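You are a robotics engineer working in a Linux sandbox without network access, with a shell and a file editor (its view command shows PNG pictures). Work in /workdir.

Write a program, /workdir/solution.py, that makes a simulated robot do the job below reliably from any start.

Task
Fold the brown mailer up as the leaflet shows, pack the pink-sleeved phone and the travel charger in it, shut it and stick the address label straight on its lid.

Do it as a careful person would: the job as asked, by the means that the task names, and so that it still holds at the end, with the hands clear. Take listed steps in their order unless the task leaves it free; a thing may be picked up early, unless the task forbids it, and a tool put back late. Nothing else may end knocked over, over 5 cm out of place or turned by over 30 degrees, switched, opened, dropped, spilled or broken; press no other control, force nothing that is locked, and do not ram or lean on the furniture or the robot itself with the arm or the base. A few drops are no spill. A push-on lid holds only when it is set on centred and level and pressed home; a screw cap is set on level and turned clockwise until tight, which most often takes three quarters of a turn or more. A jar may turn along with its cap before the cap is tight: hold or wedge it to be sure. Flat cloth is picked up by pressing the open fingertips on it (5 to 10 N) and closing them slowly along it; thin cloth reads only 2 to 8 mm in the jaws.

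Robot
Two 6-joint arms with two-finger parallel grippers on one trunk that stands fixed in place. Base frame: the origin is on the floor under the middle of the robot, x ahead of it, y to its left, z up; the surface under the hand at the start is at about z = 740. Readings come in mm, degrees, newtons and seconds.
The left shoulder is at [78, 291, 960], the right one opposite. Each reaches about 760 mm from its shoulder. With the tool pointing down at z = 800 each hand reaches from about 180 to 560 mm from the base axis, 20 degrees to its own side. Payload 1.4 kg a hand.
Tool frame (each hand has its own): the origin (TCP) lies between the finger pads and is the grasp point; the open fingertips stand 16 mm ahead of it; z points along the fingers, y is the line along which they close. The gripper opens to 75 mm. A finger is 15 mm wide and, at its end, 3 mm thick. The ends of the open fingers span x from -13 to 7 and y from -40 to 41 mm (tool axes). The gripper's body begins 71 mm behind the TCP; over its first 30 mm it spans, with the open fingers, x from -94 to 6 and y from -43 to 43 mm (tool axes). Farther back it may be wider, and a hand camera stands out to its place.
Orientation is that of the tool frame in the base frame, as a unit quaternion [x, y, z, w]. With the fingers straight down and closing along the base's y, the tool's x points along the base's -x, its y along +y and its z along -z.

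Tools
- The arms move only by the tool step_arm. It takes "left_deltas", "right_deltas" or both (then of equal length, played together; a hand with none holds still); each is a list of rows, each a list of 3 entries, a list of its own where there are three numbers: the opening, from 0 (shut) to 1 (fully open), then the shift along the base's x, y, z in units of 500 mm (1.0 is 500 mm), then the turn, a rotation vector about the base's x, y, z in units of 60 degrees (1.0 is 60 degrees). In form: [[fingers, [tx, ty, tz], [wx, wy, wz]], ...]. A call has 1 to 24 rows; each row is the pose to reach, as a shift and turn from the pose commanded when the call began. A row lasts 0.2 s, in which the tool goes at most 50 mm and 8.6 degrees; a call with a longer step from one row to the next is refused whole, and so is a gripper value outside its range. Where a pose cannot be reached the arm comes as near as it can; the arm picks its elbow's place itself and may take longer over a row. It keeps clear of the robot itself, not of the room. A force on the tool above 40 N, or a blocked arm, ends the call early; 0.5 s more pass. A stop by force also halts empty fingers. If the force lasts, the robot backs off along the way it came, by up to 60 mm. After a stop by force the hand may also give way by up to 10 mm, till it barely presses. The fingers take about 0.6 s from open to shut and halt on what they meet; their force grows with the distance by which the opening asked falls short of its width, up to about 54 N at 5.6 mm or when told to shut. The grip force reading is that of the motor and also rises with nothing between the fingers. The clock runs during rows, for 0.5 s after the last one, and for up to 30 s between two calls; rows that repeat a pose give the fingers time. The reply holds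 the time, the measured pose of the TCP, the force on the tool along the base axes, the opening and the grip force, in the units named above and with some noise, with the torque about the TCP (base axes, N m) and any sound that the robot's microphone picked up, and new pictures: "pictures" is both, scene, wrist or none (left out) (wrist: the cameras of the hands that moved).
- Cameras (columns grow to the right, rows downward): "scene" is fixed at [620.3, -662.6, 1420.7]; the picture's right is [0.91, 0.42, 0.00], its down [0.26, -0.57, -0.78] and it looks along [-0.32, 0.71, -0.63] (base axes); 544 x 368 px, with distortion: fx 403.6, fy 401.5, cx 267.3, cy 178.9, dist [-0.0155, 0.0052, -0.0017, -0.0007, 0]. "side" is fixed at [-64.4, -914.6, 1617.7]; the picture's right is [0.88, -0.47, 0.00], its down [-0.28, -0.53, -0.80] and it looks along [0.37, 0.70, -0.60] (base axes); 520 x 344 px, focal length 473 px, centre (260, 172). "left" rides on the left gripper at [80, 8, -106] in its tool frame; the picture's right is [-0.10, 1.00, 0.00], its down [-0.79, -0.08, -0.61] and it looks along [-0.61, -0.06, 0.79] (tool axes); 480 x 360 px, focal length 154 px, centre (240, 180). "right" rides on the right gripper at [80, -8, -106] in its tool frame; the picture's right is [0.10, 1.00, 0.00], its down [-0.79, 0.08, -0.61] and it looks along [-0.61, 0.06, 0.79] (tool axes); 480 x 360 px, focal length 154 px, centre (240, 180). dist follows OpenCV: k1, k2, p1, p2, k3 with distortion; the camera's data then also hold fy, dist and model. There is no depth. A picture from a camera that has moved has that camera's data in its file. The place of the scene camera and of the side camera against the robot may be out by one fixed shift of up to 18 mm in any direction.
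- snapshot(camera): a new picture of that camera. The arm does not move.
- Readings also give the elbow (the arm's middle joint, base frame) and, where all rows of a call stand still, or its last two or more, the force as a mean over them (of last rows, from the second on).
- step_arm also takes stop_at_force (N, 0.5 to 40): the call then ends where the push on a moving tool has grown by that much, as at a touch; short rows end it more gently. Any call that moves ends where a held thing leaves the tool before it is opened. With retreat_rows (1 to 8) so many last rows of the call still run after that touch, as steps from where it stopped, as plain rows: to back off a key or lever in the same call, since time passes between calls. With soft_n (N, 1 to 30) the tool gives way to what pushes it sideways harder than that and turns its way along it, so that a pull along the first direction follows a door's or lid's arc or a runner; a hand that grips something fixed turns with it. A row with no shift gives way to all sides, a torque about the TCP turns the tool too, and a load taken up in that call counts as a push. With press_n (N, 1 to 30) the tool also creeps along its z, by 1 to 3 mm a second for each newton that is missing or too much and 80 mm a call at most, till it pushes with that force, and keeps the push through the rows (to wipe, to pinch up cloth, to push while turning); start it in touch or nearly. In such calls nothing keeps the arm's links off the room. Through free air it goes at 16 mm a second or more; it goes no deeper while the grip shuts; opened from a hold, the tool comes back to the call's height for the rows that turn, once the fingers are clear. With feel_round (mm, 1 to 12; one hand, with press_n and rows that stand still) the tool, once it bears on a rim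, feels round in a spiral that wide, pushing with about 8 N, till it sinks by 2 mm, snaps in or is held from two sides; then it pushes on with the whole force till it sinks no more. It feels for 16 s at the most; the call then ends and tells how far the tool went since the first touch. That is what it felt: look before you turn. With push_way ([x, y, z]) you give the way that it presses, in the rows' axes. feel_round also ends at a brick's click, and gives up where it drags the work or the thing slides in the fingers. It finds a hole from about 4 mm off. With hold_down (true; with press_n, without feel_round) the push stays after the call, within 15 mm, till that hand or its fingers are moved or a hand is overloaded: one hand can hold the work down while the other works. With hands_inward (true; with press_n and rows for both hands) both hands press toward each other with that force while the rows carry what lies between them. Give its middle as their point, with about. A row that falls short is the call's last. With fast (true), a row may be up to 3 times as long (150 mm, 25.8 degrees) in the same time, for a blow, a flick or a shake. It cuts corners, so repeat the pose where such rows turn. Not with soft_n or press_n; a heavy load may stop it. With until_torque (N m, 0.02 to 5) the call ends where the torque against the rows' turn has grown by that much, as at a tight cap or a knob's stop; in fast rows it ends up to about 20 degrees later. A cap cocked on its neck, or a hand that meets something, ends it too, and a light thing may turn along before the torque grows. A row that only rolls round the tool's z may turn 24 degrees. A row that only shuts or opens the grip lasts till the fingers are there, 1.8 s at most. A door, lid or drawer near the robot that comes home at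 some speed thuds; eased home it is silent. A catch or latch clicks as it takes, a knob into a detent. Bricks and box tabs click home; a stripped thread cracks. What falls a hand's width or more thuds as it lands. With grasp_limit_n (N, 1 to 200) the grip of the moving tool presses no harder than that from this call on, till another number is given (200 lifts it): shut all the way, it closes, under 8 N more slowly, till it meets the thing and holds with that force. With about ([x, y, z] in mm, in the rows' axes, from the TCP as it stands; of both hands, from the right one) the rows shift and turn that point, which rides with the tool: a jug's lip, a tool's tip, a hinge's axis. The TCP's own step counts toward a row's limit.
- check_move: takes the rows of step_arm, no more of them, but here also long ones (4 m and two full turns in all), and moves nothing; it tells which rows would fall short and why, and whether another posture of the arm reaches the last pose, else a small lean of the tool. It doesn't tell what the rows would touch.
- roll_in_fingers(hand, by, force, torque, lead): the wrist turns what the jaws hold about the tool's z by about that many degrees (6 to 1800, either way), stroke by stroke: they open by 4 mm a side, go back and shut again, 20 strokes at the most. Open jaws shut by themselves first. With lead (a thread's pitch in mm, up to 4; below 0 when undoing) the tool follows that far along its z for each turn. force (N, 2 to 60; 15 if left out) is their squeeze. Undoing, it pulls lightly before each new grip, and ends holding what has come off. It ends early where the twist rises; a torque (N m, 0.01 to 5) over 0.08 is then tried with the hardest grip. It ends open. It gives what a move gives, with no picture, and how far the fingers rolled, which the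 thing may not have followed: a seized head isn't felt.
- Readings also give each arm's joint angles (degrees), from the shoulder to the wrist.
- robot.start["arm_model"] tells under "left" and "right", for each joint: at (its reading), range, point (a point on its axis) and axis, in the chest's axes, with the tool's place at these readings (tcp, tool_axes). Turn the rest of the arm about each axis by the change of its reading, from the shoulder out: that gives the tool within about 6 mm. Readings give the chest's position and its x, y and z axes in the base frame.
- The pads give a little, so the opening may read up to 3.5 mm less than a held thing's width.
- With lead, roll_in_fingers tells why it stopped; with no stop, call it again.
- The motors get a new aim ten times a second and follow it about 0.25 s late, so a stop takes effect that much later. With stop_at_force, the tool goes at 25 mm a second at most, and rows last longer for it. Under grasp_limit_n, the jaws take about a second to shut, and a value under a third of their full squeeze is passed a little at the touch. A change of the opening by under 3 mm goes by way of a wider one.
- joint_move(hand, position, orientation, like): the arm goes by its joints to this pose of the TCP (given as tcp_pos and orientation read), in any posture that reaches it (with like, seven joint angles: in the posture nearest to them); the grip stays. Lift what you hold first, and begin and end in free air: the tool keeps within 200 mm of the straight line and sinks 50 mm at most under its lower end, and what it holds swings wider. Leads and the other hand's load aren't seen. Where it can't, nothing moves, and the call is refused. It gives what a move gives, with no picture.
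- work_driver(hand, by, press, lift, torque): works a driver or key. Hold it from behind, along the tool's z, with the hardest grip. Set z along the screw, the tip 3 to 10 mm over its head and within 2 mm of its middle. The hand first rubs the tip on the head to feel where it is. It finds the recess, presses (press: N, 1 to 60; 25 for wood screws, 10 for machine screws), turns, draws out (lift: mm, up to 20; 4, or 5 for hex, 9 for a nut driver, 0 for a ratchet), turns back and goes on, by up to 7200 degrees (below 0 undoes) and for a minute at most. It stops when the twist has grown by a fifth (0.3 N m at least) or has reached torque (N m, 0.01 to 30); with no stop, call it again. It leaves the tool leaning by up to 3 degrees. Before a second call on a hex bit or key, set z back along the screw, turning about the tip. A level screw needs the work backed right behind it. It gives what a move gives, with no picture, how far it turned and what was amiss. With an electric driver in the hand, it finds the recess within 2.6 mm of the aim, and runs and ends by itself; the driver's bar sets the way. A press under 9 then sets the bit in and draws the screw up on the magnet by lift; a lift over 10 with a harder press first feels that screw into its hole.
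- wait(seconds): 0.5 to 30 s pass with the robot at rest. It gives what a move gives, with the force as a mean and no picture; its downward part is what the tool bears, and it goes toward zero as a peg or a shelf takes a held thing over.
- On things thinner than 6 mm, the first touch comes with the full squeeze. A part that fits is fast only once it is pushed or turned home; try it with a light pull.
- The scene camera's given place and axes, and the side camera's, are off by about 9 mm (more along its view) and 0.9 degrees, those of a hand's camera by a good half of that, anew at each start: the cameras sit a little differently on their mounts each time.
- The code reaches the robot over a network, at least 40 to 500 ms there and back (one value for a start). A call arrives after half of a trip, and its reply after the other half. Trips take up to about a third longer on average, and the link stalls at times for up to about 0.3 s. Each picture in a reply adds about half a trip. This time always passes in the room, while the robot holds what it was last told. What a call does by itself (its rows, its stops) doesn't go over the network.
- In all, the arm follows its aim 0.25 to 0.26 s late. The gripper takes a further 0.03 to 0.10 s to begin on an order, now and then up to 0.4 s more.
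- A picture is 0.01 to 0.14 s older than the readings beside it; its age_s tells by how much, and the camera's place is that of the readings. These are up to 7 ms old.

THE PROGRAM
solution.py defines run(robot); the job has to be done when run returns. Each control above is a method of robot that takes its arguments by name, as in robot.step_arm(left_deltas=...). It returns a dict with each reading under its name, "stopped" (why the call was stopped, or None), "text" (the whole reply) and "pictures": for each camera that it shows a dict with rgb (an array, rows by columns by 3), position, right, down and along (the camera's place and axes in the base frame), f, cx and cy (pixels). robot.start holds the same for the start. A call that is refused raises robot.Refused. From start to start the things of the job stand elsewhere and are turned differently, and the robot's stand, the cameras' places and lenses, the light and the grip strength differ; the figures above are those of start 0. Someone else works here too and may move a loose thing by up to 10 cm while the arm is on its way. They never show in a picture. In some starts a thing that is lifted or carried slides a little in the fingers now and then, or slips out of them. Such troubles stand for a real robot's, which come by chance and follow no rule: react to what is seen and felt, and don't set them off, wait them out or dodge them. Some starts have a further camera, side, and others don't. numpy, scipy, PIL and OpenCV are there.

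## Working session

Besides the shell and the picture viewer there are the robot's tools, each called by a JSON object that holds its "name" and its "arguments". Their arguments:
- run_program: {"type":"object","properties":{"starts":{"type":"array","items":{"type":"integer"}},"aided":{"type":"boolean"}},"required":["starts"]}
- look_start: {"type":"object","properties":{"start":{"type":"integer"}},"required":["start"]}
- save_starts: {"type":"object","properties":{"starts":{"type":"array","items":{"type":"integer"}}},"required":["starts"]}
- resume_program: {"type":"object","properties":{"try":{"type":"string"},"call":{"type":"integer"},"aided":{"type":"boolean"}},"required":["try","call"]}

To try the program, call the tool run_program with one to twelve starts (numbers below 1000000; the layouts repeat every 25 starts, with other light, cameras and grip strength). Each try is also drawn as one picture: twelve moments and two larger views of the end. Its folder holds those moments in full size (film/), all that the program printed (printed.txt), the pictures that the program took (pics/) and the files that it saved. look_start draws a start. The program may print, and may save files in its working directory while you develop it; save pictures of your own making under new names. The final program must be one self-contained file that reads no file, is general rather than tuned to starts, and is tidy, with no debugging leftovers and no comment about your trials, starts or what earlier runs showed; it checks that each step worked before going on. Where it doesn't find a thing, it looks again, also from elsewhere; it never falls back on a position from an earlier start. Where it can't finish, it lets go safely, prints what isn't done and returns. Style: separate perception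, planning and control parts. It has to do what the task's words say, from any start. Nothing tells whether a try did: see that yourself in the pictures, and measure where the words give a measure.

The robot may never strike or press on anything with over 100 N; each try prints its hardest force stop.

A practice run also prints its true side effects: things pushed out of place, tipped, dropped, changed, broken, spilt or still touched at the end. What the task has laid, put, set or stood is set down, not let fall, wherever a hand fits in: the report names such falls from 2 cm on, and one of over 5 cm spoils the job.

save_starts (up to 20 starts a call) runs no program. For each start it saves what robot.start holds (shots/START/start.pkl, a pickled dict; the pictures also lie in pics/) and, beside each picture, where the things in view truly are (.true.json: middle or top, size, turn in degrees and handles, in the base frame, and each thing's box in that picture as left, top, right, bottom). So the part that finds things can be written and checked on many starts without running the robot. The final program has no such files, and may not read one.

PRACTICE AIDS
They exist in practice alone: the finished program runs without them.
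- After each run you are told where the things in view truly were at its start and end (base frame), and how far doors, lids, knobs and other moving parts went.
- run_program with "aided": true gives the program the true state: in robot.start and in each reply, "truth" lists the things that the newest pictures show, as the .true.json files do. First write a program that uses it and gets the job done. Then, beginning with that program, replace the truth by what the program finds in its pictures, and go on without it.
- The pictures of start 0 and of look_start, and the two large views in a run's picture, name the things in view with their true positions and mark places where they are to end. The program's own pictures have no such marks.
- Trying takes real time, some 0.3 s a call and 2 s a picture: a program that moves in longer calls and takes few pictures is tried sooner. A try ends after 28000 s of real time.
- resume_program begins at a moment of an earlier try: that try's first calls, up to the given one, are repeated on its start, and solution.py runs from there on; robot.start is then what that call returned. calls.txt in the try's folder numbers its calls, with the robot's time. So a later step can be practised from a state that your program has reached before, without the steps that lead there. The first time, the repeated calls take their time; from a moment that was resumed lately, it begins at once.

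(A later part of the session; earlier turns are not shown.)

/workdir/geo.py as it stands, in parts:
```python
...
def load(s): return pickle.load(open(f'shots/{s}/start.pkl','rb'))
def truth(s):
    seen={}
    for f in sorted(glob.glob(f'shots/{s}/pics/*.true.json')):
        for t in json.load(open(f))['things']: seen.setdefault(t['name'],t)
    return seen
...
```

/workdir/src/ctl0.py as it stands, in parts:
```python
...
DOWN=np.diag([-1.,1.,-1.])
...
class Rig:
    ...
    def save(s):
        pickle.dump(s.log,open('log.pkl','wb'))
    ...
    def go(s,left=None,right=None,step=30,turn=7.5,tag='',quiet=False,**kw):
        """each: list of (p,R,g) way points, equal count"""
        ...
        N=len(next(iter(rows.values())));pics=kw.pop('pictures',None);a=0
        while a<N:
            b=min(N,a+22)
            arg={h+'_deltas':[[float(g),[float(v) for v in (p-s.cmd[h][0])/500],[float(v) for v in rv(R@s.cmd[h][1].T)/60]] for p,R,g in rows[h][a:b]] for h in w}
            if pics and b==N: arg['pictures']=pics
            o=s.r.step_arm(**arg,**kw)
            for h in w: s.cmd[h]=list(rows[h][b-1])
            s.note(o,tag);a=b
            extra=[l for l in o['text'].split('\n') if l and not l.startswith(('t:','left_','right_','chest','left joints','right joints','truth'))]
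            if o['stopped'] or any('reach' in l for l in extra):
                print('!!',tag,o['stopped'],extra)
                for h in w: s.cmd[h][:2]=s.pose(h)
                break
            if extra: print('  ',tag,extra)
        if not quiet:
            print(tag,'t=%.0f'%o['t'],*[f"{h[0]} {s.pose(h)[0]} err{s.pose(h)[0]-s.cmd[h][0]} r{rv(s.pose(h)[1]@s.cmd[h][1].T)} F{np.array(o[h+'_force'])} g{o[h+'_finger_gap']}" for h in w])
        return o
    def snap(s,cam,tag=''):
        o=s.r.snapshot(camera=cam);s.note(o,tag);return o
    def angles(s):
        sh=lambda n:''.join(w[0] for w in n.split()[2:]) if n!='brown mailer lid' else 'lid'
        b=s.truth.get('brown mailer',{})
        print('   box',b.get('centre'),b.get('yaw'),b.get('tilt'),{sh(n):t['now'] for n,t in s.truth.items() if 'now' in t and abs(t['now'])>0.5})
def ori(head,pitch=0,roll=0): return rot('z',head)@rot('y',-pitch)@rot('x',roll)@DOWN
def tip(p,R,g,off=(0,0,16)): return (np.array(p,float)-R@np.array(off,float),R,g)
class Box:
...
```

```bash
cd /workdir; cat > mont.py <<'E'
import cv2,numpy as np,glob,sys
# usage: mont.py run cols scale [crop x0,y0,x1,y1] pattern...
run=sorted(glob.glob(f'runs/{int(sys.argv[1]):03d}_*'))[0];cols=int(sys.argv[2]);sc=float(sys.argv[3]);a=sys.argv[4:];crop=None
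if a[0].count(',')==3: crop=list(map(int,a[0].split(',')));a=a[1:]
fs=[]
for p in a: fs+=sorted(glob.glob(f'{run}/{p}.png' if '/' in p else f'{run}/pics/{p}.png'))
ims=[]
for f in fs:
    i=cv2.imread(f)
    if 'left' in f or 'right' in f: i=i[::-1,::-1]
    if crop: i=i[crop[1]:crop[3],crop[0]:crop[2]]
    i=(255*(i/255.)**0.75).astype(np.uint8)
    i=cv2.resize(i,None,fx=sc,fy=sc,interpolation=cv2.INTER_CUBIC if sc>1 else cv2.INTER_AREA)
    cv2.putText(i,f.split('/')[-1][:-4],(3,14),0,0.5,(0,255,255),1);ims.append(i)
h=max(i.shape[0] for i in ims);w=max(i.shape[1] for i in ims)
ims=[np.pad(i,((0,h-i.shape[0]),(0,w-i.shape[1]),(0,0))) for i in ims]
while len(ims)%cols: ims.append(ims[0]*0)
cv2.imwrite('v/a.png',np.vstack([np.hstack(ims[k:k+cols]) for k in range(0,len(ims),cols)]));print(len(fs))
E
ls runs/006_start2/pics/*.png | tr '\n' ' '; python3 -c "
import cv2;print(cv2.imread('runs/006_start2/film/05_14s.png').shape if 0 else '')"; ls runs/006_start2/film; python3 mont.py 6 2 1.6 '0[1-9]*_left' '0[1-9]*_right'
```

```text
runs/006_start2/pics/000_left.png runs/006_start2/pics/000_right.png runs/006_start2/pics/000_scene.png runs/006_start2/pics/000_side.png runs/006_start2/pics/012_scene.png runs/006_start2/pics/014_scene.png runs/006_start2/pics/016_scene.png runs/006_start2/pics/018_scene.png runs/006_start2/pics/020_scene.png runs/006_start2/pics/022_scene.png runs/006_start2/pics/023_left.png runs/006_start2/pics/024_right.png runs/006_start2/pics/026_scene.png 
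00_0s.png
01_6s.png
02_12s.png
03_15s.png
04_17s.png
05_19s.png
06_19s.png
07_21s.png
08_23s.png
09_26s.png
10_29s.png
11_29s.png
2
```

View /workdir/v/a.png

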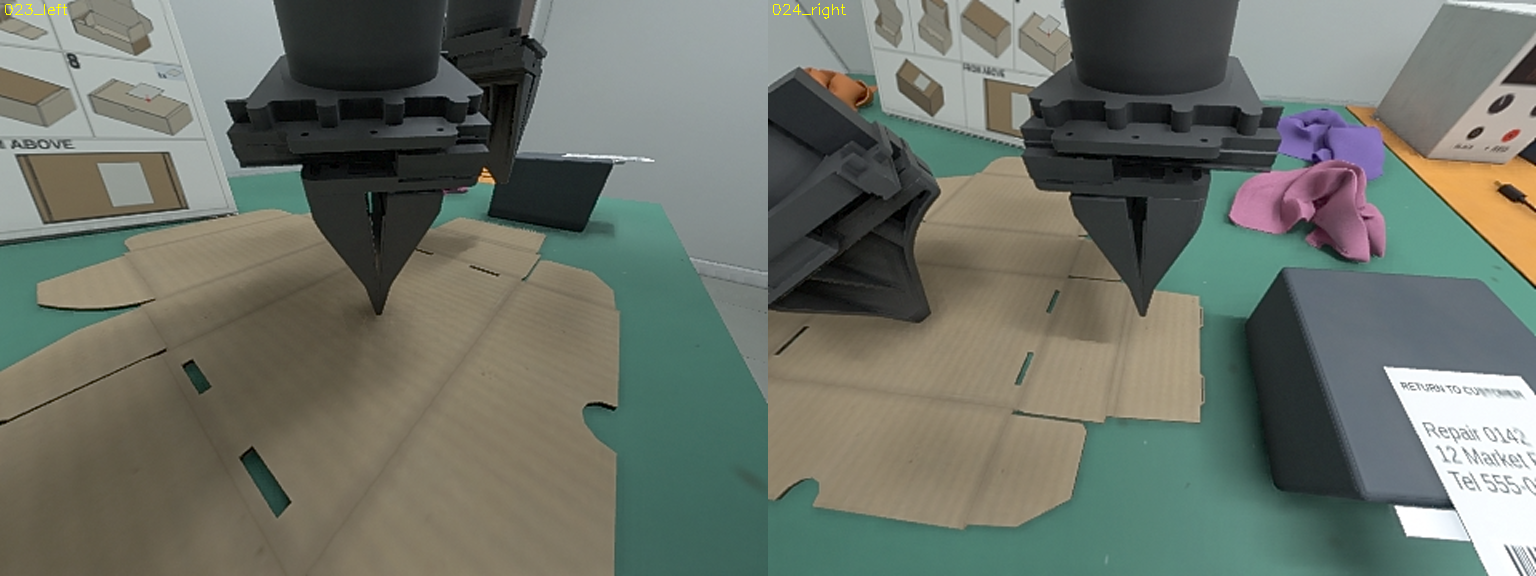

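View /workdir/runs/006_start2/film.png

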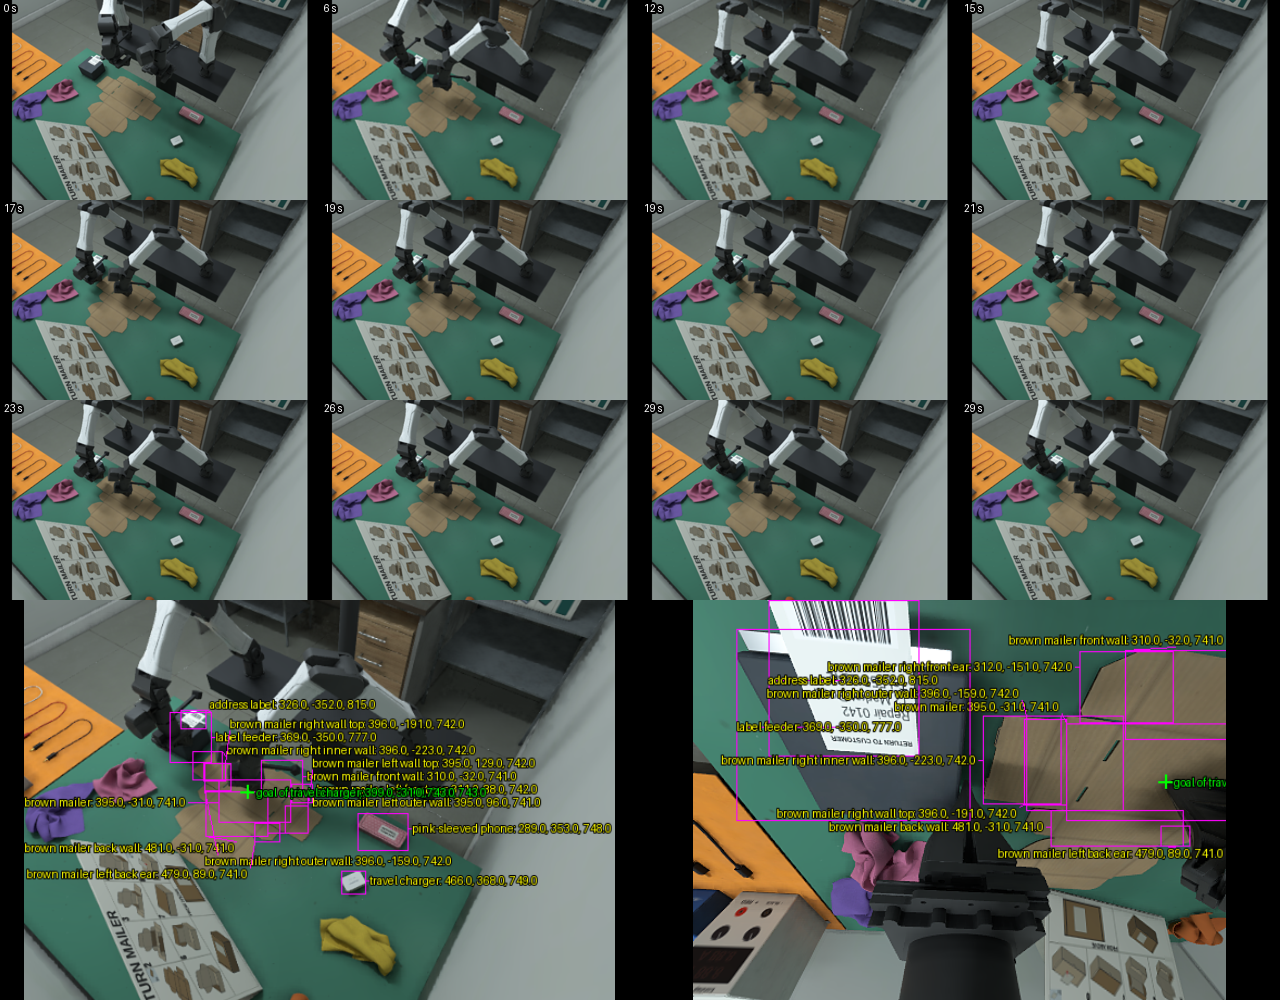

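```bash
cd /workdir; cat > src/e3.py <<'E'
def run(robot):
    G=Rig(robot);b=G.truth['brown mailer'];B=Box(b['centre'],b['yaw'])
    RH=ori(45,20)
    G.go(left=tip(B(-260,0,120),ori(0),0),quiet=True)
    G.go(right=[tip(B(0,0,60),RH,0),tip(B(0,0,-25),RH,0)],tag='hold')
    for roll,push in ((-20,20),(-35,20),(-50,20)):
        R=ori(0,0,roll);print('roll',roll,R[:,2])
        G.go(left=[tip(B(-240,0,40),R,0),tip(B(-240,0,-8),R,0)],step=15,tag='down')
        G.go(left=tip(B(-219+push,0,-8),R,0),step=5,tag='push')
        G.snap('scene');G.angles()
        for du,z in ((0,8),(2,20),(6,35)):
            G.go(left=tip(B(-219+push+du,0,z),R,0),step=5,tag='lift')
            G.snap('scene');G.angles()
        G.snap('left')
        G.go(left=tip(B(-260,0,40),R,0),tag='off');G.snap('scene');G.angles()
    G.save()
E
cat src/ctl0.py src/e3.py > solution.py
```

```text
(no output)
```

{"name": "run_program", "arguments": {"starts": [2], "aided": true}}

```text
start 2: the program ran to its end; ended at 50 s after 38 calls; force stops 0; side effects: post box is still touched; picture: runs/007_start2/film.png
truly, at the start (base frame, mm): brown mailer middle [395.0, -31.0, 741.0], turned -90.0 degrees; pink-sleeved phone middle [289.0, 353.0, 748.0], turned 93.0 degrees; brown mailer inside top [399.0, -31.0, 743.0], turned -90.0 degrees; travel charger middle [466.0, 368.0, 749.0], turned -29.0 degrees; address label middle [326.0, -352.0, 815.0], turned -87.0 degrees; brown mailer front wall middle [310.0, -31.0, 741.0], turned to 0.0 degrees (shut 90.0, open 0.0); brown mailer right front ear middle [311.0, -151.0, 741.0], turned to -0.0 degrees (shut 90.0, open 0.0); brown mailer right outer wall middle [396.0, -159.0, 741.0], turned to -0.0 degrees (shut 90.0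, open 0.0); brown mailer right wall top middle [396.0, -191.0, 741.0], turned to 0.0 degrees (shut 90.0, open 0.0); brown mailer left front ear middle [311.0, 88.0, 741.0], turned to -0.0 degrees (shut 90.0, open 0.0); brown mailer right inner wall middle [396.0, -223.0, 741.0], turned to 0.0 degrees (shut 90.0, open 0.0); brown mailer back wall middle [481.0, -31.0, 741.0], turned to -0.0 degrees (shut 90.0, open 0.0); brown mailer left inner wall middle [395.0, 161.0, 741.0], turned to 0.0 degrees (shut 90.0, open 0.0); brown mailer right back ear middle [480.0, -151.0, 741.0], turned to 0.0 degrees (shut 90.0, open 0.0); brown mailer left wall top middle [395.0, 129.0, 741.0], turned to 0.0 degrees (shut 90.0, open 0.0); brown mailer left outer wall middle [395.0, 96.0, 741.0], turned to -0.0 degrees (shut 90.0, open 0.0)
truly, at the end (base frame, mm): brown mailer middle [396.0, -31.0, 741.0], turned -90.0 degrees; pink-sleeved phone middle [289.0, 353.0, 748.0], turned 93.0 degrees; brown mailer inside top [400.0, -31.0, 743.0], turned -90.0 degrees; travel charger middle [466.0, 368.0, 749.0], turned -29.0 degrees; address label middle [326.0, -352.0, 815.0], turned -87.0 degrees; brown mailer front wall middle [311.0, -31.0, 742.0], turned to 0.0 degrees (shut 90.0, open 0.0); brown mailer back wall middle [481.0, -31.0, 741.0], turned to 0.0 degrees (shut 90.0, open 0.0); brown mailer left inner wall middle [395.0, 161.0, 742.0], turned to 0.1 degrees (shut 90.0, open 0.0); brown mailer right outer wall middle [396.0, -158.0, 741.0], turned to 0.0 degrees (shut 90.0, open 0.0); brown mailer left wall top middle [395.0, 129.0, 742.0], turned to -0.0 degrees (shut 90.0, open 0.0); brown mailer left outer wall middle [395.0, 97.0, 742.0], turned to 0.1 degrees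 (shut 90.0, open 0.0); brown mailer right front ear middle [312.0, -151.0, 742.0], turned to 0.0 degrees (shut 90.0, open 0.0); brown mailer right back ear middle [480.0, -150.0, 742.0], turned to 0.0 degrees (shut 90.0, open 0.0); brown mailer left front ear middle [311.0, 89.0, 742.0], turned to 0.0 degrees (shut 90.0, open 0.0); brown mailer left back ear middle [480.0, 89.0, 742.0], turned to 0.0 degrees (shut 90.0, open 0.0); brown mailer right wall top middle [396.0, -191.0, 742.0], turned to -0.0 degrees (shut 90.0, open 0.0)
truly, parts that move: brown mailer front wall turns from 90 (shut) to 0 (open) degrees: 0 at the start, 0 to 0 on the way, 0 at the end; brown mailer right front ear turns from 90 (shut) to 0 (open) degrees: -0 at the start, -0 to -0 on the way, 0 at the end; brown mailer right outer wall turns from 90 (shut) to 0 (open) degrees: -0 at the start, -0 to -0 on the way, 0 at the end; brown mailer right wall top turns from 90 (shut) to 0 (open) degrees: 0 at the start, 0 to 0 on the way, -0 at the end; brown mailer left front ear turns from 90 (shut) to 0 (open) degrees: -0 at the start, -0 to -0 on the way, 0 at the end; brown mailer right inner wall turns from 90 (shut) to 0 (open) degrees: 0 at the start, 0 to 0 on the way, 0 at the end; brown mailer back wall turns from 90 (shut) to 0 (open) degrees: -0 at the start, -0 to -0 on the way, 0 at the end; brown mailer left inner wall turns from 90 (shut) to 0 (open) degrees: 0 at the start, 0 to 10.3 on the way, 0.1 at the end
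 -34.3 759. ] err[ 1.   0.6 29. ] r[ 0.1 -0.3 -0.3] F[-4.5 -4.3 15.4] g0.1
roll -20 [ 0.  -0.3 -0.9]
down t=8 l [396.7 214.4 752.5] err[ 1.7 -0.1  5.5] r[ 0.2 -0.3 -0.2] F[-0.9  0.8  3.9] g0.0
push t=10 l [399.7 191.4 753.2] err[ 4.7 17.9  6.2] r[ 3.1 -1.   0.1] F[-0.9  6.   5.7] g0.0
   box [395.0, -31.0, 741.0] -90.0 0 {}
lift t=13 l [396.7 189.  756.9] err[ 1.7 15.5 -6.1] r[ 2.9 -0.3  0.1] F[0.6 0.7 0.2] g0.0
   box [395.0, -31.0, 741.0] -90.0 0 {}
lift t=15 l [393.7 175.  770.4] err[-1.3  3.5 -4.6] r[0.7 0.4 0.1] F[ 0.   0.  -0.3] g0.0
   box [395.0, -31.0, 741.0] -90.0 0 {}
lift t=17 l [393.9 171.4 785.6] err[-1.1  3.9 -4.4] r[0.7 0.2 0.1] F[-0.9  0.7 -0.2] g0.0
   box [395.0, -31.0, 741.0] -90.0 0 {}
off t=20 l [395.  233.7 792.3] err[ 0.  -0.8 -2.7] r[ 0.2  0.2 -0. ] F[ 0.9  0.6 -0.7] g0.0
   box [395.0, -31.0, 741.0] -90.0 0 {}
roll -35 [ 0.  -0.6 -0.8]
down t=22 l [395.  217.9 749.4] err[ 0.  -0.3  4.3] r[ 0.2  0.1 -0. ] F[-0.8  0.5  2.9] g0.0
push t=25 l [402.2 194.3 750.2] err[ 7.2 17.1  5.1] r[ 1.8 -0.6  1.4] F[1.8 8.2 5. ] g0.0
   box [395.0, -31.0, 741.0] -90.0 0 {}
lift t=27 l [399.9 184.3 757.4] err[ 4.9  7.1 -3.7] r[ 1.5 -0.8  0. ] F[ 0.2 -0.4 -0.5] g0.0
   box [396.0, -31.0, 741.0] -90.0 0 {}
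lift t=29 l [395.7 178.8 769. ] err[ 0.7  3.6 -4.1] r[ 0.8 -0.1  0. ] F[ 0.2  0.6 -0.7] g0.0
   box [396.0, -31.0, 741.0] -90.0 0 {}
lift t=32 l [394.4 175.6 783.4] err[-0.6  4.4 -4.7] r[0.8 0.2 0.2] F[ 1.1  0.1 -0.8] g0.0
   box [396.0, -31.0, 741.0] -90.0 0 {}
off t=34 l [397.  237.1 793.2] err[ 2.  -1.1  0.1] r[ 0.2 -0.4 -0. ] F[ 0.8 -0.1  0.3] g0.0
   box [396.0, -31.0, 741.0] -90.0 0 {}
roll -50 [ 0.  -0.8 -0.6]
down t=37 l [394.5 220.6 746.1] err[-0.5 -0.7  3.8] r[0.1 0.  0.1] F[-0.2  1.5  1.6] g0.0
push t=40 l [401.3 195.7 745.9] err[ 6.3 15.4  3.6] r[ 0.6 -0.3  2. ] F[-0.4  8.6  5.2] g0.0
   box [396.0, -31.0, 741.0] -90.0 0 {}
lift t=42 l [400.9 195.6 750.9] err[ 5.9 15.3 -7.4] r[ 2.4 -1.1  1.4] F[1.2 6.  0.1] g0.0
   box [396.0, -31.0, 741.0] -90.0 0 {'liw': 0.6, 'lwt': 0.8, 'low': 1.6}
lift t=44 l [401.3 193.9 762. ] err[ 6.3 15.6 -8.3] r[ 2.8 -1.3  1. ] F[0.2 7.7 0.5] g0.0
   box [396.0, -31.0, 741.0] -90.0 0 {'liw': 5.7, 'lwt': 5.9, 'low': 2.0}
lift t=46 l [401.5 189.8 777.2] err[ 6.5 15.5 -8.1] r[ 2.8 -1.5  0.8] F[1.2 5.9 0.9] g0.0
   box [396.0, -31.0, 741.0] -90.0 0 {'liw': 10.3, 'lwt': 10.7, 'low': 5.0}
off t=49 l [393.1 243.5 788.7] err[-1.9  2.2 -1.6] r[ 1.   0.1 -0. ] F[-0.8 -1.5  0.2] g0.0
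   box [396.0, -31.0, 741.0] -90.0 0 {}
```

```bash
cd /workdir; cat > src/e4.py <<'E'
def run(robot):
    G=Rig(robot);b=G.truth['brown mailer'];B=Box(b['centre'],b['yaw'])
    RH=ori(45,20)
    G.go(left=tip(B(-200,-76,120),ori(0),0),quiet=True)
    G.go(right=[tip(B(0,-85,60),RH,0),tip(B(0,-85,-25),RH,0)],tag='hold')
    def ang():
        G.snap('left');print('    ear',G.truth['brown mailer left front ear']['now'])
    for roll,g in ((-62,0.5),(-55,0.5),(-55,0.)):
        R=ori(0,0,roll);off=(0,37.5*g,16);print('roll',roll,g,R[:,1])
        if R[2,1]>0: off=(0,-37.5*g,16)
        T=lambda u,z:tip(B(u,-76,z),R,g,off)
        G.go(left=[T(-165,40),T(-165,-10)],step=15,tag='down')
        G.go(left=T(-120,-10),step=5,tag='push');ang()
        for u,z in ((-120,8),(-120,20),(-112,30)):
            G.go(left=T(u,z),step=5,tag='lift');ang()
        G.go(left=T(-175,30),tag='off');ang()
    G.save()
E
cat src/ctl0.py src/e4.py > solution.py
```

```text
(no output)
```

{"name": "run_program", "arguments": {"starts": [2], "aided": true}}

```text
start 2: the program ran to its end; ended at 47 s after 35 calls; force stops 1, the hardest at 40 N; side effects: post box front is still touched; picture: runs/008_start2/film.png
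truly, at the start (base frame, mm): brown mailer middle [395.0, -31.0, 741.0], turned -90.0 degrees; pink-sleeved phone middle [289.0, 353.0, 748.0], turned 93.0 degrees; brown mailer inside top [399.0, -31.0, 743.0], turned -90.0 degrees; travel charger middle [466.0, 368.0, 749.0], turned -29.0 degrees; address label middle [326.0, -352.0, 815.0], turned -87.0 degrees; brown mailer front wall middle [310.0, -31.0, 741.0], turned to 0.0 degrees (shut 90.0, open 0.0); brown mailer right front ear middle [311.0, -151.0, 741.0], turned to -0.0 degrees (shut 90.0, open 0.0); brown mailer right outer wall middle [396.0, -159.0, 741.0], turned to -0.0 degrees (shut 90.0, open 0.0); brown mailer right wall top middle [396.0, -191.0, 741.0], turned to 0.0 degrees (shut 90.0, open 0.0); brown mailer left front ear middle [311.0, 88.0, 741.0], turned to -0.0 degrees (shut 90.0, open 0.0); brown mailer right inner wall middle [396.0, -223.0, 741.0], turned to 0.0 degrees (shut 90.0, open 0.0); brown mailer back wall middle [481.0, -31.0, 741.0], turned to -0.0 degrees (shut 90.0, open 0.0); brown mailer left inner wall middle [395.0, 161.0, 741.0], turned to 0.0 degrees (shut 90.0, open 0.0); brown mailer right back ear middle [480.0, -151.0, 741.0], turned to 0.0 degrees (shut 90.0, open 0.0); brown mailer left wall top middle [395.0, 129.0, 741.0], turned to 0.0 degrees (shut 90.0, open 0.0); brown mailer left outer wall middle [395.0, 96.0, 741.0], turned to -0.0 degrees (shut 90.0, open 0.0)
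truly, at the end (base frame, mm): brown mailer middle [396.0, -53.0, 742.0], turned -90.0 degrees; pink-sleeved phone middle [289.0, 353.0, 748.0], turned 93.0 degrees; brown mailer inside top [400.0, -53.0, 743.0], turned -90.0 degrees; travel charger middle [466.0, 368.0, 749.0], turned -29.0 degrees; address label middle [326.0, -352.0, 815.0], turned -87.0 degrees; brown mailer front wall middle [311.0, -53.0, 741.0], turned to 0.0 degrees (shut 90.0, open 0.0); brown mailer left inner wall middle [396.0, 139.0, 742.0], turned to 0.3 degrees (shut 90.0, open 0.0); brown mailer left wall top middle [396.0, 107.0, 742.0], turned to 0.2 degrees (shut 90.0, open 0.0); brown mailer left front ear middle [312.0, 67.0, 745.0], turned to 6.9 degrees (shut 90.0, open 0.0); brown mailer left outer wall middle [396.0, 75.0, 742.0], turned to -0.0 degrees (shut 90.0, open 0.0); brown mailer right front ear middle [312.0, -173.0, 742.0], turned to 0.0 degrees (shut 90.0, open 0.0); brown mailer right outer wall middle [396.0, -180.0, 742.0], turned to 0.0 degrees (shut 90.0, open 0.0); brown mailer back wall middle [482.0, -53.0, 742.0], turned to -0.0 degrees (shut 90.0, open 0.0); brown mailer left back ear middle [480.0, 67.0, 742.0], turned to 0.0 degrees (shut 90.0, open 0.0); brown mailer right wall top middle [396.0, -213.0, 742.0], turned to 0.0 degrees (shut 90.0, open 0.0); brown mailer right back ear middle [481.0, -173.0, 742.0], turned to 0.0 degrees (shut 90.0, open 0.0)
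truly, parts that move: brown mailer front wall turns from 90 (shut) to 0 (open) degrees: 0 at the start, 0 to 0 on the way, 0 at the end; brown mailer right front ear turns from 90 (shut) to 0 (open) degrees: -0 at the start, -0 to -0 on the way, 0 at the end; brown mailer right outer wall turns from 90 (shut) to 0 (open) degrees: -0 at the start, -0 to 0.1 on the way, 0 at the end; brown mailer right wall top turns from 90 (shut) to 0 (open) degrees: 0 at the start, 0 to 0 on the way, 0 at the end; brown mailer left front ear turns from 90 (shut) to 0 (open) degrees: -0 at the start, -0.1 to 24.7 on the way, 6.9 at the end; brown mailer right inner wall turns from 90 (shut) to 0 (open) degrees: 0 at the start, 0 to 0 on the way, -0 at the end; brown mailer back wall turns from 90 (shut) to 0 (open) degrees: -0 at the start, -0 to -0 on the way, -0 at the end; brown mailer left inner wall turns from 90 (shut) to 0 (open) degrees: 0 at the start, 0 to 0.3 on the way, 0.3 at the end
6 4. ] F[-0.5 14.3  3.2] g38.1
    ear -0.1
lift t=15 l [324.7 112.4 769.5] err[  5.7  18.1 -14.6] r[4.5 1.  3.7] F[ 0.8 11.3  0.1] g38.4
    ear 6.5
lift t=17 l [324.8 110.4 774.9] err[  5.8  24.1 -19.2] r[5.9 0.7 4.1] F[-0.6 16.4  2.7] g38.7
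    ear 12.2
off t=19 l [318.8 148.8 793.7] err[-0.2 -0.5 -0.4] r[ 0.2 -0.2  0.1] F[-1.  -1.4  0.8] g38.1
    ear 2.3
roll -55 0.5 [ 0.   0.6 -0.8]
down t=21 l [317.9 136.3 761. ] err[-1.1 -0.1  6.5] r[-0.5  0.4  0. ] F[-2.2  2.2  5.2] g37.9
!! push stopped in row 6 (left hand): the force on the tool passed its limit at 40 N (the readings are from after the stop); the commanded pose is now the measured one ['stops so far: 1, the hardest at 40 N', 'stopped in row 6 (left hand): the force on the tool passed its limit at 40 N (the readings are from after the stop); the commanded pose is now the measured one']
push t=23 l [323.6 124.4 761.9] err[0. 0. 0.] r[0. 0. 0.] F[-0.2  0.4 -0.3] g38.1
    ear 2.3
   lift ['stops so far: 1, the hardest at 40 N']
lift t=26 l [322.3 106.1 763.9] err[ 3.3 14.7 -8.6] r[3.3 0.6 2.3] F[0.4 8.5 2.5] g38.2
    ear 0.0
   lift ['stops so far: 1, the hardest at 40 N']
lift t=28 l [321.8 102.7 774. ] err[  2.8  11.3 -10.5] r[3.  0.2 1.8] F[-0.4  1.4 -1.1] g38.1
    ear 11.0
   lift ['stops so far: 1, the hardest at 40 N']
lift t=30 l [322.4  96.5 786.2] err[ 3.4 13.1 -8.3] r[2.8 0.3 2.1] F[-0.3  4.4  0.7] g38.2
    ear 24.7
   off ['stops so far: 1, the hardest at 40 N']
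off t=33 l [320.7 146.6 793.3] err[ 1.7  0.2 -1.2] r[ 0.5 -0.1  0.5] F[-0.7  0.3 -0.5] g37.8
    ear 6.9
roll -55 0.0 [ 0.   0.6 -0.8]
   down ['stops so far: 1, the hardest at 40 N']
down t=35 l [319.8 147.  744.4] err[ 0.8 -0.1  5.2] r[-0.3  0.6  0.5] F[-1.5  3.   3.6] g0.1
   push ['stops so far: 1, the hardest at 40 N']
push t=38 l [328.3 115.5 744.7] err[ 9.3 13.4  5.5] r[-0.4  0.9  2.9] F[-0.4 11.5  5.8] g0.1
    ear 6.9
   lift ['stops so far: 1, the hardest at 40 N']
lift t=40 l [328.5 111.4 749.8] err[ 9.5  9.3 -7.4] r[ 2.  -1.   2.2] F[ 1.7  4.  -0.1] g0.1
    ear 6.9
   lift ['stops so far: 1, the hardest at 40 N']
lift t=42 l [321.7 103.9 764.7] err[ 2.7  1.8 -4.5] r[ 1.  -0.   0.7] F[ 0.3  0.8 -1. ] g0.1
    ear 6.9
   lift ['stops so far: 1, the hardest at 40 N']
lift t=44 l [321.2  96.6 775.3] err[ 2.2  2.5 -3.9] r[0.7 0.1 0.6] F[ 1.3  0.7 -0.3] g0.1
    ear 6.9
   off ['stops so far: 1, the hardest at 40 N']
off t=46 l [318.5 157.6 778.6] err[-0.5  0.5 -0.6] r[ 0.5 -0.   0.4] F[-0.5 -1.1  0.8] g0.1
    ear 6.9
```

```bash
cd /workdir; sed -i "s/if l and not l.startswith(('t:',/if l and not l.startswith(('stops so','t:',/" src/ctl0.py; cat > src/e5.py <<'E'
def run(robot):
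    G=Rig(robot);b=G.truth['brown mailer'];B=Box(b['centre'],b['yaw'])
    RH=ori(45,20)
    G.go(left=tip(B(-200,-76,120),ori(0),0),quiet=True)
    G.go(right=[tip(B(30,-85,60),RH,0),tip(B(30,-85,-25),RH,0)],tag='hold')
    def ang(t=''):
        G.snap('left');print('    ear',t,G.truth['brown mailer left front ear']['now'],G.truth['brown mailer']['centre'])
    R=ori(0,0,-55)
    T=lambda u,z:tip(B(u,-76,z),R,0)
    A=lambda a,r:T(-94.5-r*np.cos(np.radians(a)),1.5+r*np.sin(np.radians(a)))
    G.go(left=[T(-156,40),T(-156,-8)],step=15,tag='down')
    G.go(left=T(-128,-4),step=5,tag='push');ang()
    G.go(left=[T(-128,10),T(-124,24),T(-112,36),T(-100,38)],step=5,tag='lift');ang()
    G.go(left=T(-160,30),tag='off');ang('free')
    R=ori(0,0,-35)
    for a in (60,90,110,130):
        G.go(left=[T(-160,12)]+[A(x,38) for x in np.arange(20,a+1,10)],step=10,quiet=True);ang(a)
        G.go(left=[A(x,38) for x in np.arange(a,19,-20)]+[T(-160,12)],quiet=True);ang('free')
    R=ori(0,0,0)
    for a in (150,175):
        G.go(left=[T(-160,35)]+[A(x,38) for x in np.arange(50,a+1,12.5)],step=10,quiet=True);ang(a)
        G.go(left=[A(x,38) for x in np.arange(a,49,-20)]+[T(-160,35)],quiet=True);ang('free')
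    for t in (5,25,30):
        robot.wait(seconds=t);ang('wait')
    G.save()
E
cat src/ctl0.py src/e5.py > solution.py
```

```text
(no output)
```

{"name": "run_program", "arguments": {"starts": [2], "aided": true}}

```text
start 2: the program ran to its end; ended at 122 s after 39 calls; force stops 1, the hardest at 40 N; side effects: post box front is still touched; picture: runs/009_start2/film.png
truly, at the start (base frame, mm): brown mailer middle [395.0, -31.0, 741.0], turned -90.0 degrees; pink-sleeved phone middle [289.0, 353.0, 748.0], turned 93.0 degrees; brown mailer inside top [399.0, -31.0, 743.0], turned -90.0 degrees; travel charger middle [466.0, 368.0, 749.0], turned -29.0 degrees; address label middle [326.0, -352.0, 815.0], turned -87.0 degrees; brown mailer front wall middle [310.0, -31.0, 741.0], turned to 0.0 degrees (shut 90.0, open 0.0); brown mailer right front ear middle [311.0, -151.0, 741.0], turned to -0.0 degrees (shut 90.0, open 0.0); brown mailer right outer wall middle [396.0, -159.0, 741.0], turned to -0.0 degrees (shut 90.0, open 0.0); brown mailer right wall top middle [396.0, -191.0, 741.0], turned to 0.0 degrees (shut 90.0, open 0.0); brown mailer left front ear middle [311.0, 88.0, 741.0], turned to -0.0 degrees (shut 90.0, open 0.0); brown mailer right inner wall middle [396.0, -223.0, 741.0], turned to 0.0 degrees (shut 90.0, open 0.0); brown mailer back wall middle [481.0, -31.0, 741.0], turned to -0.0 degrees (shut 90.0, open 0.0); brown mailer left inner wall middle [395.0, 161.0, 741.0], turned to 0.0 degrees (shut 90.0, open 0.0); brown mailer right back ear middle [480.0, -151.0, 741.0], turned to 0.0 degrees (shut 90.0, open 0.0); brown mailer left wall top middle [395.0, 129.0, 741.0], turned to 0.0 degrees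 (shut 90.0, open 0.0); brown mailer left outer wall middle [395.0, 96.0, 741.0], turned to -0.0 degrees (shut 90.0, open 0.0)
truly, at the end (base frame, mm): brown mailer middle [397.0, -38.0, 741.0], turned -88.0 degrees; pink-sleeved phone middle [289.0, 353.0, 748.0], turned 93.0 degrees; brown mailer inside top [401.0, -38.0, 743.0], turned -88.0 degrees; travel charger middle [466.0, 368.0, 749.0], turned -29.0 degrees; address label middle [326.0, -352.0, 815.0], turned -87.0 degrees; brown mailer front wall middle [312.0, -40.0, 741.0], turned to -0.0 degrees (shut 90.0, open 0.0); brown mailer left front ear middle [310.0, 79.0, 741.0], turned to 0.0 degrees (shut 90.0, open 0.0); brown mailer right front ear middle [316.0, -160.0, 742.0], turned to 0.0 degrees (shut 90.0, open 0.0); brown mailer left outer wall middle [394.0, 89.0, 741.0], turned to -0.0 degrees (shut 90.0, open 0.0); brown mailer left wall top middle [393.0, 122.0, 741.0], turned to -0.0 degrees (shut 90.0, open 0.0); brown mailer right outer wall middle [401.0, -166.0, 741.0], turned to 0.0 degrees (shut 90.0, open 0.0); brown mailer left inner wall middle [392.0, 153.0, 741.0], turned to 0.0 degrees (shut 90.0, open 0.0); brown mailer right wall top middle [402.0, -198.0, 741.0], turned to -0.0 degrees (shut 90.0, open 0.0); brown mailer left back ear middle [478.0, 84.0, 742.0], turned to 0.0 degrees (shut 90.0, open 0.0); brown mailer back wall middle [483.0, -36.0, 741.0], turned to -0.0 degrees (shut 90.0, open 0.0); brown mailer right inner wall middle [402.0, -230.0, 741.0], turned to 0.0 degrees (shut 90.0, open 0.0)
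truly, parts that move: brown mailer front wall turns from 90 (shut) to 0 (open) degrees: 0 at the start, 0 to 0.1 on the way, -0 at the end; brown mailer right front ear turns from 90 (shut) to 0 (open) degrees: -0 at the start, -0 to -0 on the way, 0 at the end; brown mailer right outer wall turns from 90 (shut) to 0 (open) degrees: -0 at the start, -0 to -0 on the way, 0 at the end; brown mailer right wall top turns from 90 (shut) to 0 (open) degrees: 0 at the start, 0 to 0 on the way, -0 at the end; brown mailer left front ear turns from 90 (shut) to 0 (open) degrees: -0 at the start, -0 to -0 on the way, 0 at the end; brown mailer right inner wall turns from 90 (shut) to 0 (open) degrees: 0 at the start, 0 to 0 on the way, 0 at the end; brown mailer back wall turns from 90 (shut) to 0 (open) degrees: -0 at the start, -0 to -0 on the way, -0 at the end; brown mailer left inner wall turns from 90 (shut) to 0 (open) degrees: 0 at the start, 0 to 0 on the way, 0 at the end
!! hold stopped in row 10 (right hand): the force on the tool passed its limit at 40 N (the readings are from after the stop); the commanded pose is now the measured one ['stopped in row 10 (right hand): the force on the tool passed its limit at 40 N (the readings are from after the stop); the commanded pose is now the measured one']
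hold t=5 r [308.7 -64.5 762.3] err[0. 0. 0.] r[0. 0. 0.] F[0.3 0.1 0.7] g0.1
down t=8 l [318.6 134.8 744.8] err[-0.4 -3.3  3.6] r[-0.   0.2  0.3] F[-1.   0.5  1.2] g0.0
push t=10 l [320.3 108.2 748.3] err[ 1.3 -1.9  3.1] r[-0.7  0.3  0.4] F[ 0.8  0.  -0.2] g0.0
    ear  -0.0 [397.0, -38.0, 742.0]
lift t=14 l [319.1  79.5 787.9] err[ 0.1 -2.6  0.7] r[-0.4  0.6  0.3] F[ 1.  -0.4 -0.9] g0.0
    ear  -0.0 [397.0, -38.0, 742.0]
off t=16 l [320.  136.9 781.7] err[ 1.  -5.2  2.5] r[-0.1 -0.   0.4] F[-1.1 -0.3  1.2] g0.0
    ear free -0.0 [397.0, -38.0, 742.0]
    ear 60 -0.0 [397.0, -38.0, 742.0]
    ear free -0.0 [397.0, -38.0, 742.0]
    ear 90 -0.0 [397.0, -38.0, 742.0]
    ear free -0.0 [397.0, -38.0, 742.0]
    ear 110 -0.0 [397.0, -38.0, 742.0]
    ear free -0.0 [397.0, -38.0, 742.0]
    ear 130 -0.0 [397.0, -38.0, 742.0]
    ear free -0.0 [397.0, -38.0, 742.0]
!!  None ['left hand out of reach, approached as far as the arm can: row 18 (row 18: the arm would meet the other arm; short by 6.0 mm and 0.0 degrees)']
    ear 150 -0.0 [397.0, -38.0, 742.0]
!!  None ['left hand out of reach, approached as far as the arm can: row 1 (row 1: the arm would meet the other arm; short by 11.0 mm and 1.0 degrees)']
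    ear free -0.0 [397.0, -38.0, 742.0]
!!  None ['left hand out of reach, approached as far as the arm can: row 22 (row 22: the arm would meet the other arm; short by 3.0 mm and 0.0 degrees)']
    ear 175 -0.0 [397.0, -38.0, 742.0]
!!  None ['left hand out of reach, approached as far as the arm can: row 1 (row 1: the arm would meet the other arm; short by 24.0 mm and 0.0 degrees)']
    ear free -0.0 [397.0, -38.0, 741.0]
    ear wait -0.0 [397.0, -38.0, 741.0]
    ear wait 0.0 [397.0, -38.0, 741.0]
    ear wait 0.0 [397.0, -38.0, 741.0]
```

```bash
cd /workdir; python3 - <<'E'
s=open('src/e5.py').read()
s=s.replace("G.go(right=[tip(B(30,-85,60),RH,0),tip(B(30,-85,-25),RH,0)],tag='hold')","G.go(right=tip(B(70,-85,15),RH,0));G.go(right=tip(B(70,-85,-25),RH,0),step=6,tag='hold')")
s=s.replace("RH=ori(45,20)","RH=ori(45,25,15)").replace("G.go(left=[T(-156,40),T(-156,-8)],step=15,tag='down')","G.go(left=[T(-160,40),T(-160,8)],quiet=True);G.go(left=T(-160,-8),step=5,tag='down')")
open('src/e5.py','w').write(s)
s=open('src/ctl0.py').read()
s=s.replace("print('!!',tag,o['stopped'],extra)","print('!!',tag,extra[-1][:150])")
open('src/ctl0.py','w').write(s)
E
cat src/ctl0.py src/e5.py > solution.py
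```

```text
(no output)
```

{"name": "run_program", "arguments": {"starts": [2], "aided": true}}

```text
start 2: the program ran to its end; ended at 127 s after 41 calls; force stops 0; side effects: post box front is still touched; picture: runs/010_start2/film.png
truly, at the start (base frame, mm): brown mailer middle [395.0, -31.0, 741.0], turned -90.0 degrees; pink-sleeved phone middle [289.0, 353.0, 748.0], turned 93.0 degrees; brown mailer inside top [399.0, -31.0, 743.0], turned -90.0 degrees; travel charger middle [466.0, 368.0, 749.0], turned -29.0 degrees; address label middle [326.0, -352.0, 815.0], turned -87.0 degrees; brown mailer front wall middle [310.0, -31.0, 741.0], turned to 0.0 degrees (shut 90.0, open 0.0); brown mailer right front ear middle [311.0, -151.0, 741.0], turned to -0.0 degrees (shut 90.0, open 0.0); brown mailer right outer wall middle [396.0, -159.0, 741.0], turned to -0.0 degrees (shut 90.0, open 0.0); brown mailer right wall top middle [396.0, -191.0, 741.0], turned to 0.0 degrees (shut 90.0, open 0.0); brown mailer left front ear middle [311.0, 88.0, 741.0], turned to -0.0 degrees (shut 90.0, open 0.0); brown mailer right inner wall middle [396.0, -223.0, 741.0], turned to 0.0 degrees (shut 90.0, open 0.0); brown mailer back wall middle [481.0, -31.0, 741.0], turned to -0.0 degrees (shut 90.0, open 0.0); brown mailer left inner wall middle [395.0, 161.0, 741.0], turned to 0.0 degrees (shut 90.0, open 0.0); brown mailer right back ear middle [480.0, -151.0, 741.0], turned to 0.0 degrees (shut 90.0, open 0.0); brown mailer left wall top middle [395.0, 129.0, 741.0], turned to 0.0 degrees (shut 90.0, open 0.0); brown mailer left outer wall middle [395.0, 96.0, 741.0], turned to -0.0 degrees (shut 90.0, open 0.0)
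truly, at the end (base frame, mm): brown mailer middle [395.0, -30.0, 742.0], turned -89.0 degrees; pink-sleeved phone middle [289.0, 353.0, 748.0], turned 93.0 degrees; brown mailer inside top [399.0, -30.0, 743.0], turned -89.0 degrees; travel charger middle [466.0, 368.0, 749.0], turned -29.0 degrees; address label middle [326.0, -352.0, 815.0], turned -87.0 degrees; brown mailer right front ear middle [312.0, -150.0, 742.0], turned to 0.1 degrees (shut 90.0, open 0.0); brown mailer left front ear middle [310.0, 64.0, 766.0], turned to 91.5 degrees (shut 90.0, open 0.0); brown mailer front wall middle [310.0, -30.0, 741.0], turned to 0.0 degrees (shut 90.0, open 0.0); brown mailer left wall top middle [394.0, 130.0, 742.0], turned to -0.0 degrees (shut 90.0, open 0.0); brown mailer left inner wall middle [394.0, 162.0, 742.0], turned to -0.0 degrees (shut 90.0, open 0.0); brown mailer left outer wall middle [394.0, 98.0, 742.0], turned to -0.0 degrees (shut 90.0, open 0.0); brown mailer right outer wall middle [397.0, -157.0, 742.0], turned to 0.1 degrees (shut 90.0, open 0.0); brown mailer right wall top middle [397.0, -189.0, 742.0], turned to -0.0 degrees (shut 90.0, open 0.0); brown mailer right inner wall middle [397.0, -221.0, 742.0], turned to -0.0 degrees (shut 90.0, open 0.0); brown mailer left back ear middle [478.0, 91.0, 742.0], turned to -0.0 degrees (shut 90.0, open 0.0); brown mailer right back ear middle [481.0, -149.0, 742.0], turned to -0.0 degrees (shut 90.0, open 0.0)
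truly, parts that move: brown mailer front wall turns from 90 (shut) to 0 (open) degrees: 0 at the start, 0 to 0 on the way, 0 at the end; brown mailer right front ear turns from 90 (shut) to 0 (open) degrees: -0 at the start, -0 to 0.1 on the way, 0.1 at the end; brown mailer right outer wall turns from 90 (shut) to 0 (open) degrees: -0 at the start, -0 to 0.1 on the way, 0.1 at the end; brown mailer right wall top turns from 90 (shut) to 0 (open) degrees: 0 at the start, 0 to 0 on the way, -0 at the end; brown mailer left front ear turns from 90 (shut) to 0 (open) degrees: -0 at the start, -0 to 170.6 on the way, 91.5 at the end; brown mailer right inner wall turns from 90 (shut) to 0 (open) degrees: 0 at the start, 0 to 0 on the way, -0 at the end; brown mailer back wall turns from 90 (shut) to 0 (open) degrees: -0 at the start, -0 to -0 on the way, -0 at the end; brown mailer left inner wall turns from 90 (shut) to 0 (open) degrees: 0 at the start, 0 to 0 on the way, -0 at the end
 t=4 r [ 309.1 -107.4  771. ] err[0.8 1.1 2. ] r[-0.4 -0.2 -0.3] F[0.2 0.4 1.2] g0.1
hold t=6 r [ 307.5 -108.1  756.3] err[-0.8  0.4 27.3] r[ 1.6  1.9 -1.2] F[ -5.4 -11.4  31.8] g0.1
down t=11 l [317.5 142.7 744.5] err[-1.5  0.6  3.3] r[-0.   0.4 -0.1] F[-1.5  0.3  2.4] g0.0
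push t=13 l [322.3 124.3 745.4] err[ 3.3 14.2  0.2] r[1.  0.7 1.7] F[-1.  13.5  5.3] g0.0
    ear  0.1 [395.0, -31.0, 742.0]
lift t=17 l [323.6  81.1 796.4] err[ 4.6 -1.   9.2] r[-2.  -0.4  0.1] F[0.3 1.1 3.9] g0.0
    ear  81.1 [395.0, -31.0, 742.0]
off t=19 l [319.4 140.8 780. ] err[ 0.4 -1.3  0.8] r[ 0.1 -0.2 -0.2] F[-1.4 -0.9  0.9] g0.0
    ear free 40.6 [395.0, -31.0, 742.0]
    ear 60 60.4 [395.0, -31.0, 742.0]
    ear free 40.6 [395.0, -31.0, 742.0]
    ear 90 83.1 [395.0, -31.0, 742.0]
    ear free 44.0 [395.0, -31.0, 742.0]
    ear 110 102.4 [395.0, -31.0, 742.0]
    ear free 53.1 [395.0, -31.0, 742.0]
    ear 130 121.9 [395.0, -31.0, 742.0]
    ear free 63.8 [395.0, -31.0, 742.0]
    ear 150 146.2 [395.0, -31.0, 742.0]
    ear free 77.9 [395.0, -31.0, 742.0]
    ear 175 170.6 [395.0, -30.0, 742.0]
    ear free 91.6 [395.0, -30.0, 742.0]
    ear wait 91.6 [395.0, -30.0, 742.0]
    ear wait 91.5 [395.0, -30.0, 742.0]
    ear wait 91.5 [395.0, -30.0, 742.0]
```

```bash
cd /workdir
python3 -c "import mujoco;print(mujoco.__version__)"; cat > dims.py <<'E'
from geo import *
acc={}
for s in range(25):
    T=truth(s)
    if 'brown mailer' not in T: continue
    b=T['brown mailer'];acc[s]=T
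# alternate: local coords and poses
pose={s:[*T['brown mailer']['centre'][:2],np.radians(T['brown mailer']['yaw'])] for s,T in acc.items()}
for it in range(30):
    loc={}
    for s,T in acc.items():
        x,y,a=pose[s];R=np.array([[np.cos(a),-np.sin(a)],[np.sin(a),np.cos(a)]])
        for n,t in T.items():
            if n.startswith('brown'):
                for k in('centre','pivot','handles','top'):
                    if k in t:
                        p=np.array(t[k][0] if k=='handles' else t[k])[:2];loc.setdefault((n,k),[]).append((s,p,R.T@(p-[x,y])))
    m={k:np.mean([v[2] for v in l],0) for k,l in loc.items()}
    for s in acc:
        P=np.array([v[1] for k,l in loc.items() for v in l if v[0]==s]);Q=np.array([m[k] for k,l in loc.items() for v in l if v[0]==s])
        H=(Q-Q.mean(0)).T@(P-P.mean(0));a=np.arctan2(H[0,1]-H[1,0],H[0,0]+H[1,1]);R=np.array([[np.cos(a),-np.sin(a)],[np.sin(a),np.cos(a)]])
        pose[s]=[*(P.mean(0)-R@Q.mean(0)),a]
o=m[('brown mailer','centre')]
for n in sorted(set(k[0] for k in m)): print(n[13:],{k[1][0]:(m[k]-o).round(1).tolist() for k in m if k[0]==n})
pickle.dump(pose,open('poses.pkl','wb'))
E
python3 dims.py; python3 - <<'E'
import pickle,numpy as np
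L=pickle.load(open('/workdir/runs/010_start2/log.pkl','rb'))
for l in L[8:]:
    o=l['o']
    if 'left_force' in o and 'left' not in o.get('pictures',{}): print(l['tag'],o['left_force'],(np.array(o['left_tcp_pos'])-l['cmd']['left'][0]).round(1))
print(L[-1]['o'].keys())
E
```

```text
3.10.0
 {'c': [0.0, 0.0]}
back wall {'c': [-0.2, 85.9], 'p': [-0.1, 56.6]}
front wall {'c': [0.1, -85.3], 'p': [0.1, -56.3]}
inside {'t': [-0.1, 4.1]}
left back ear {'c': [-120.1, 84.0], 'p': [-95.0, 86.0], 'h': [-139.6, 80.1]}
left front ear {'c': [-119.6, -84.3], 'p': [-94.7, -86.3], 'h': [-139.4, -80.4]}
left inner wall {'c': [-191.7, -0.2], 'p': [-163.2, -0.3], 'h': [-212.6, -0.4]}
left lid wing {'c': [-108.7, 170.1], 'p': [-87.3, 167.7], 'h': [-128.4, 182.0]}
left outer wall {'c': [-127.5, -0.2], 'p': [-98.3, -0.1]}
left wall top {'c': [-159.9, -0.2], 'p': [-156.4, -0.1]}
lid {'c': [-0.2, 169.6], 'p': [-0.2, 114.7]}
right back ear {'c': [119.5, 84.4], 'p': [94.6, 86.5], 'h': [139.1, 80.6]}
right front ear {'c': [119.9, -83.9], 'p': [94.9, -86.0], 'h': [139.5, -80.0]}
right inner wall {'c': [191.6, 0.4], 'p': [163.0, 0.4], 'h': [212.3, 0.4]}
right lid wing {'c': [108.0, 170.6], 'p': [86.6, 168.0], 'h': [127.5, 182.5]}
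right outer wall {'c': [127.4, 0.3], 'p': [98.1, 0.3]}
right wall top {'c': [159.8, 0.4], 'p': [156.2, 0.4]}
tuck flap {'c': [-0.5, 249.8], 'p': [-0.5, 224.2], 'h': [-0.3, 267.2]}
lift [0.3, 1.1, 3.9] [ 4.6 -1.   9.2]
off [-1.4, -0.9, 0.9] [ 0.4 -1.3  0.8]
 [-1.1, 0.8, -0.2] [-1.5  2.5 -3.4]
 [-0.3, -0.1, 0.1] [2.5 0.3 1.8]
 [-0.9, 0.2, 0.0] [-2.   5.3 -3.3]
 [0.2, -1.3, 0.0] [ 2.3 -0.3  0.8]
 [-1.7, 1.7, 2.0] [-1.2  4.4 -0.6]
 [-0.1, -0.2, 0.1] [ 2.9 -1.6  2.1]
 [-1.5, 1.2, 1.4] [-0.7  2.7  1.6]
 [-0.6, 0.4, 1.0] [ 2.2 -1.3  0.8]
 [-0.9, 0.9, 0.5] [-0.4  3.3  2.4]
 [1.0, -0.9, -0.7] [-0.8  0.7 -1.5]
 [-0.4, 1.4, 1.2] [0.3 1.5 3.7]
 [0.9, -1.3, -0.3] [0.3 0.9 0.1]
dict_keys(['stopped', 'text', 'taken', 'truth', 'pictures'])
```

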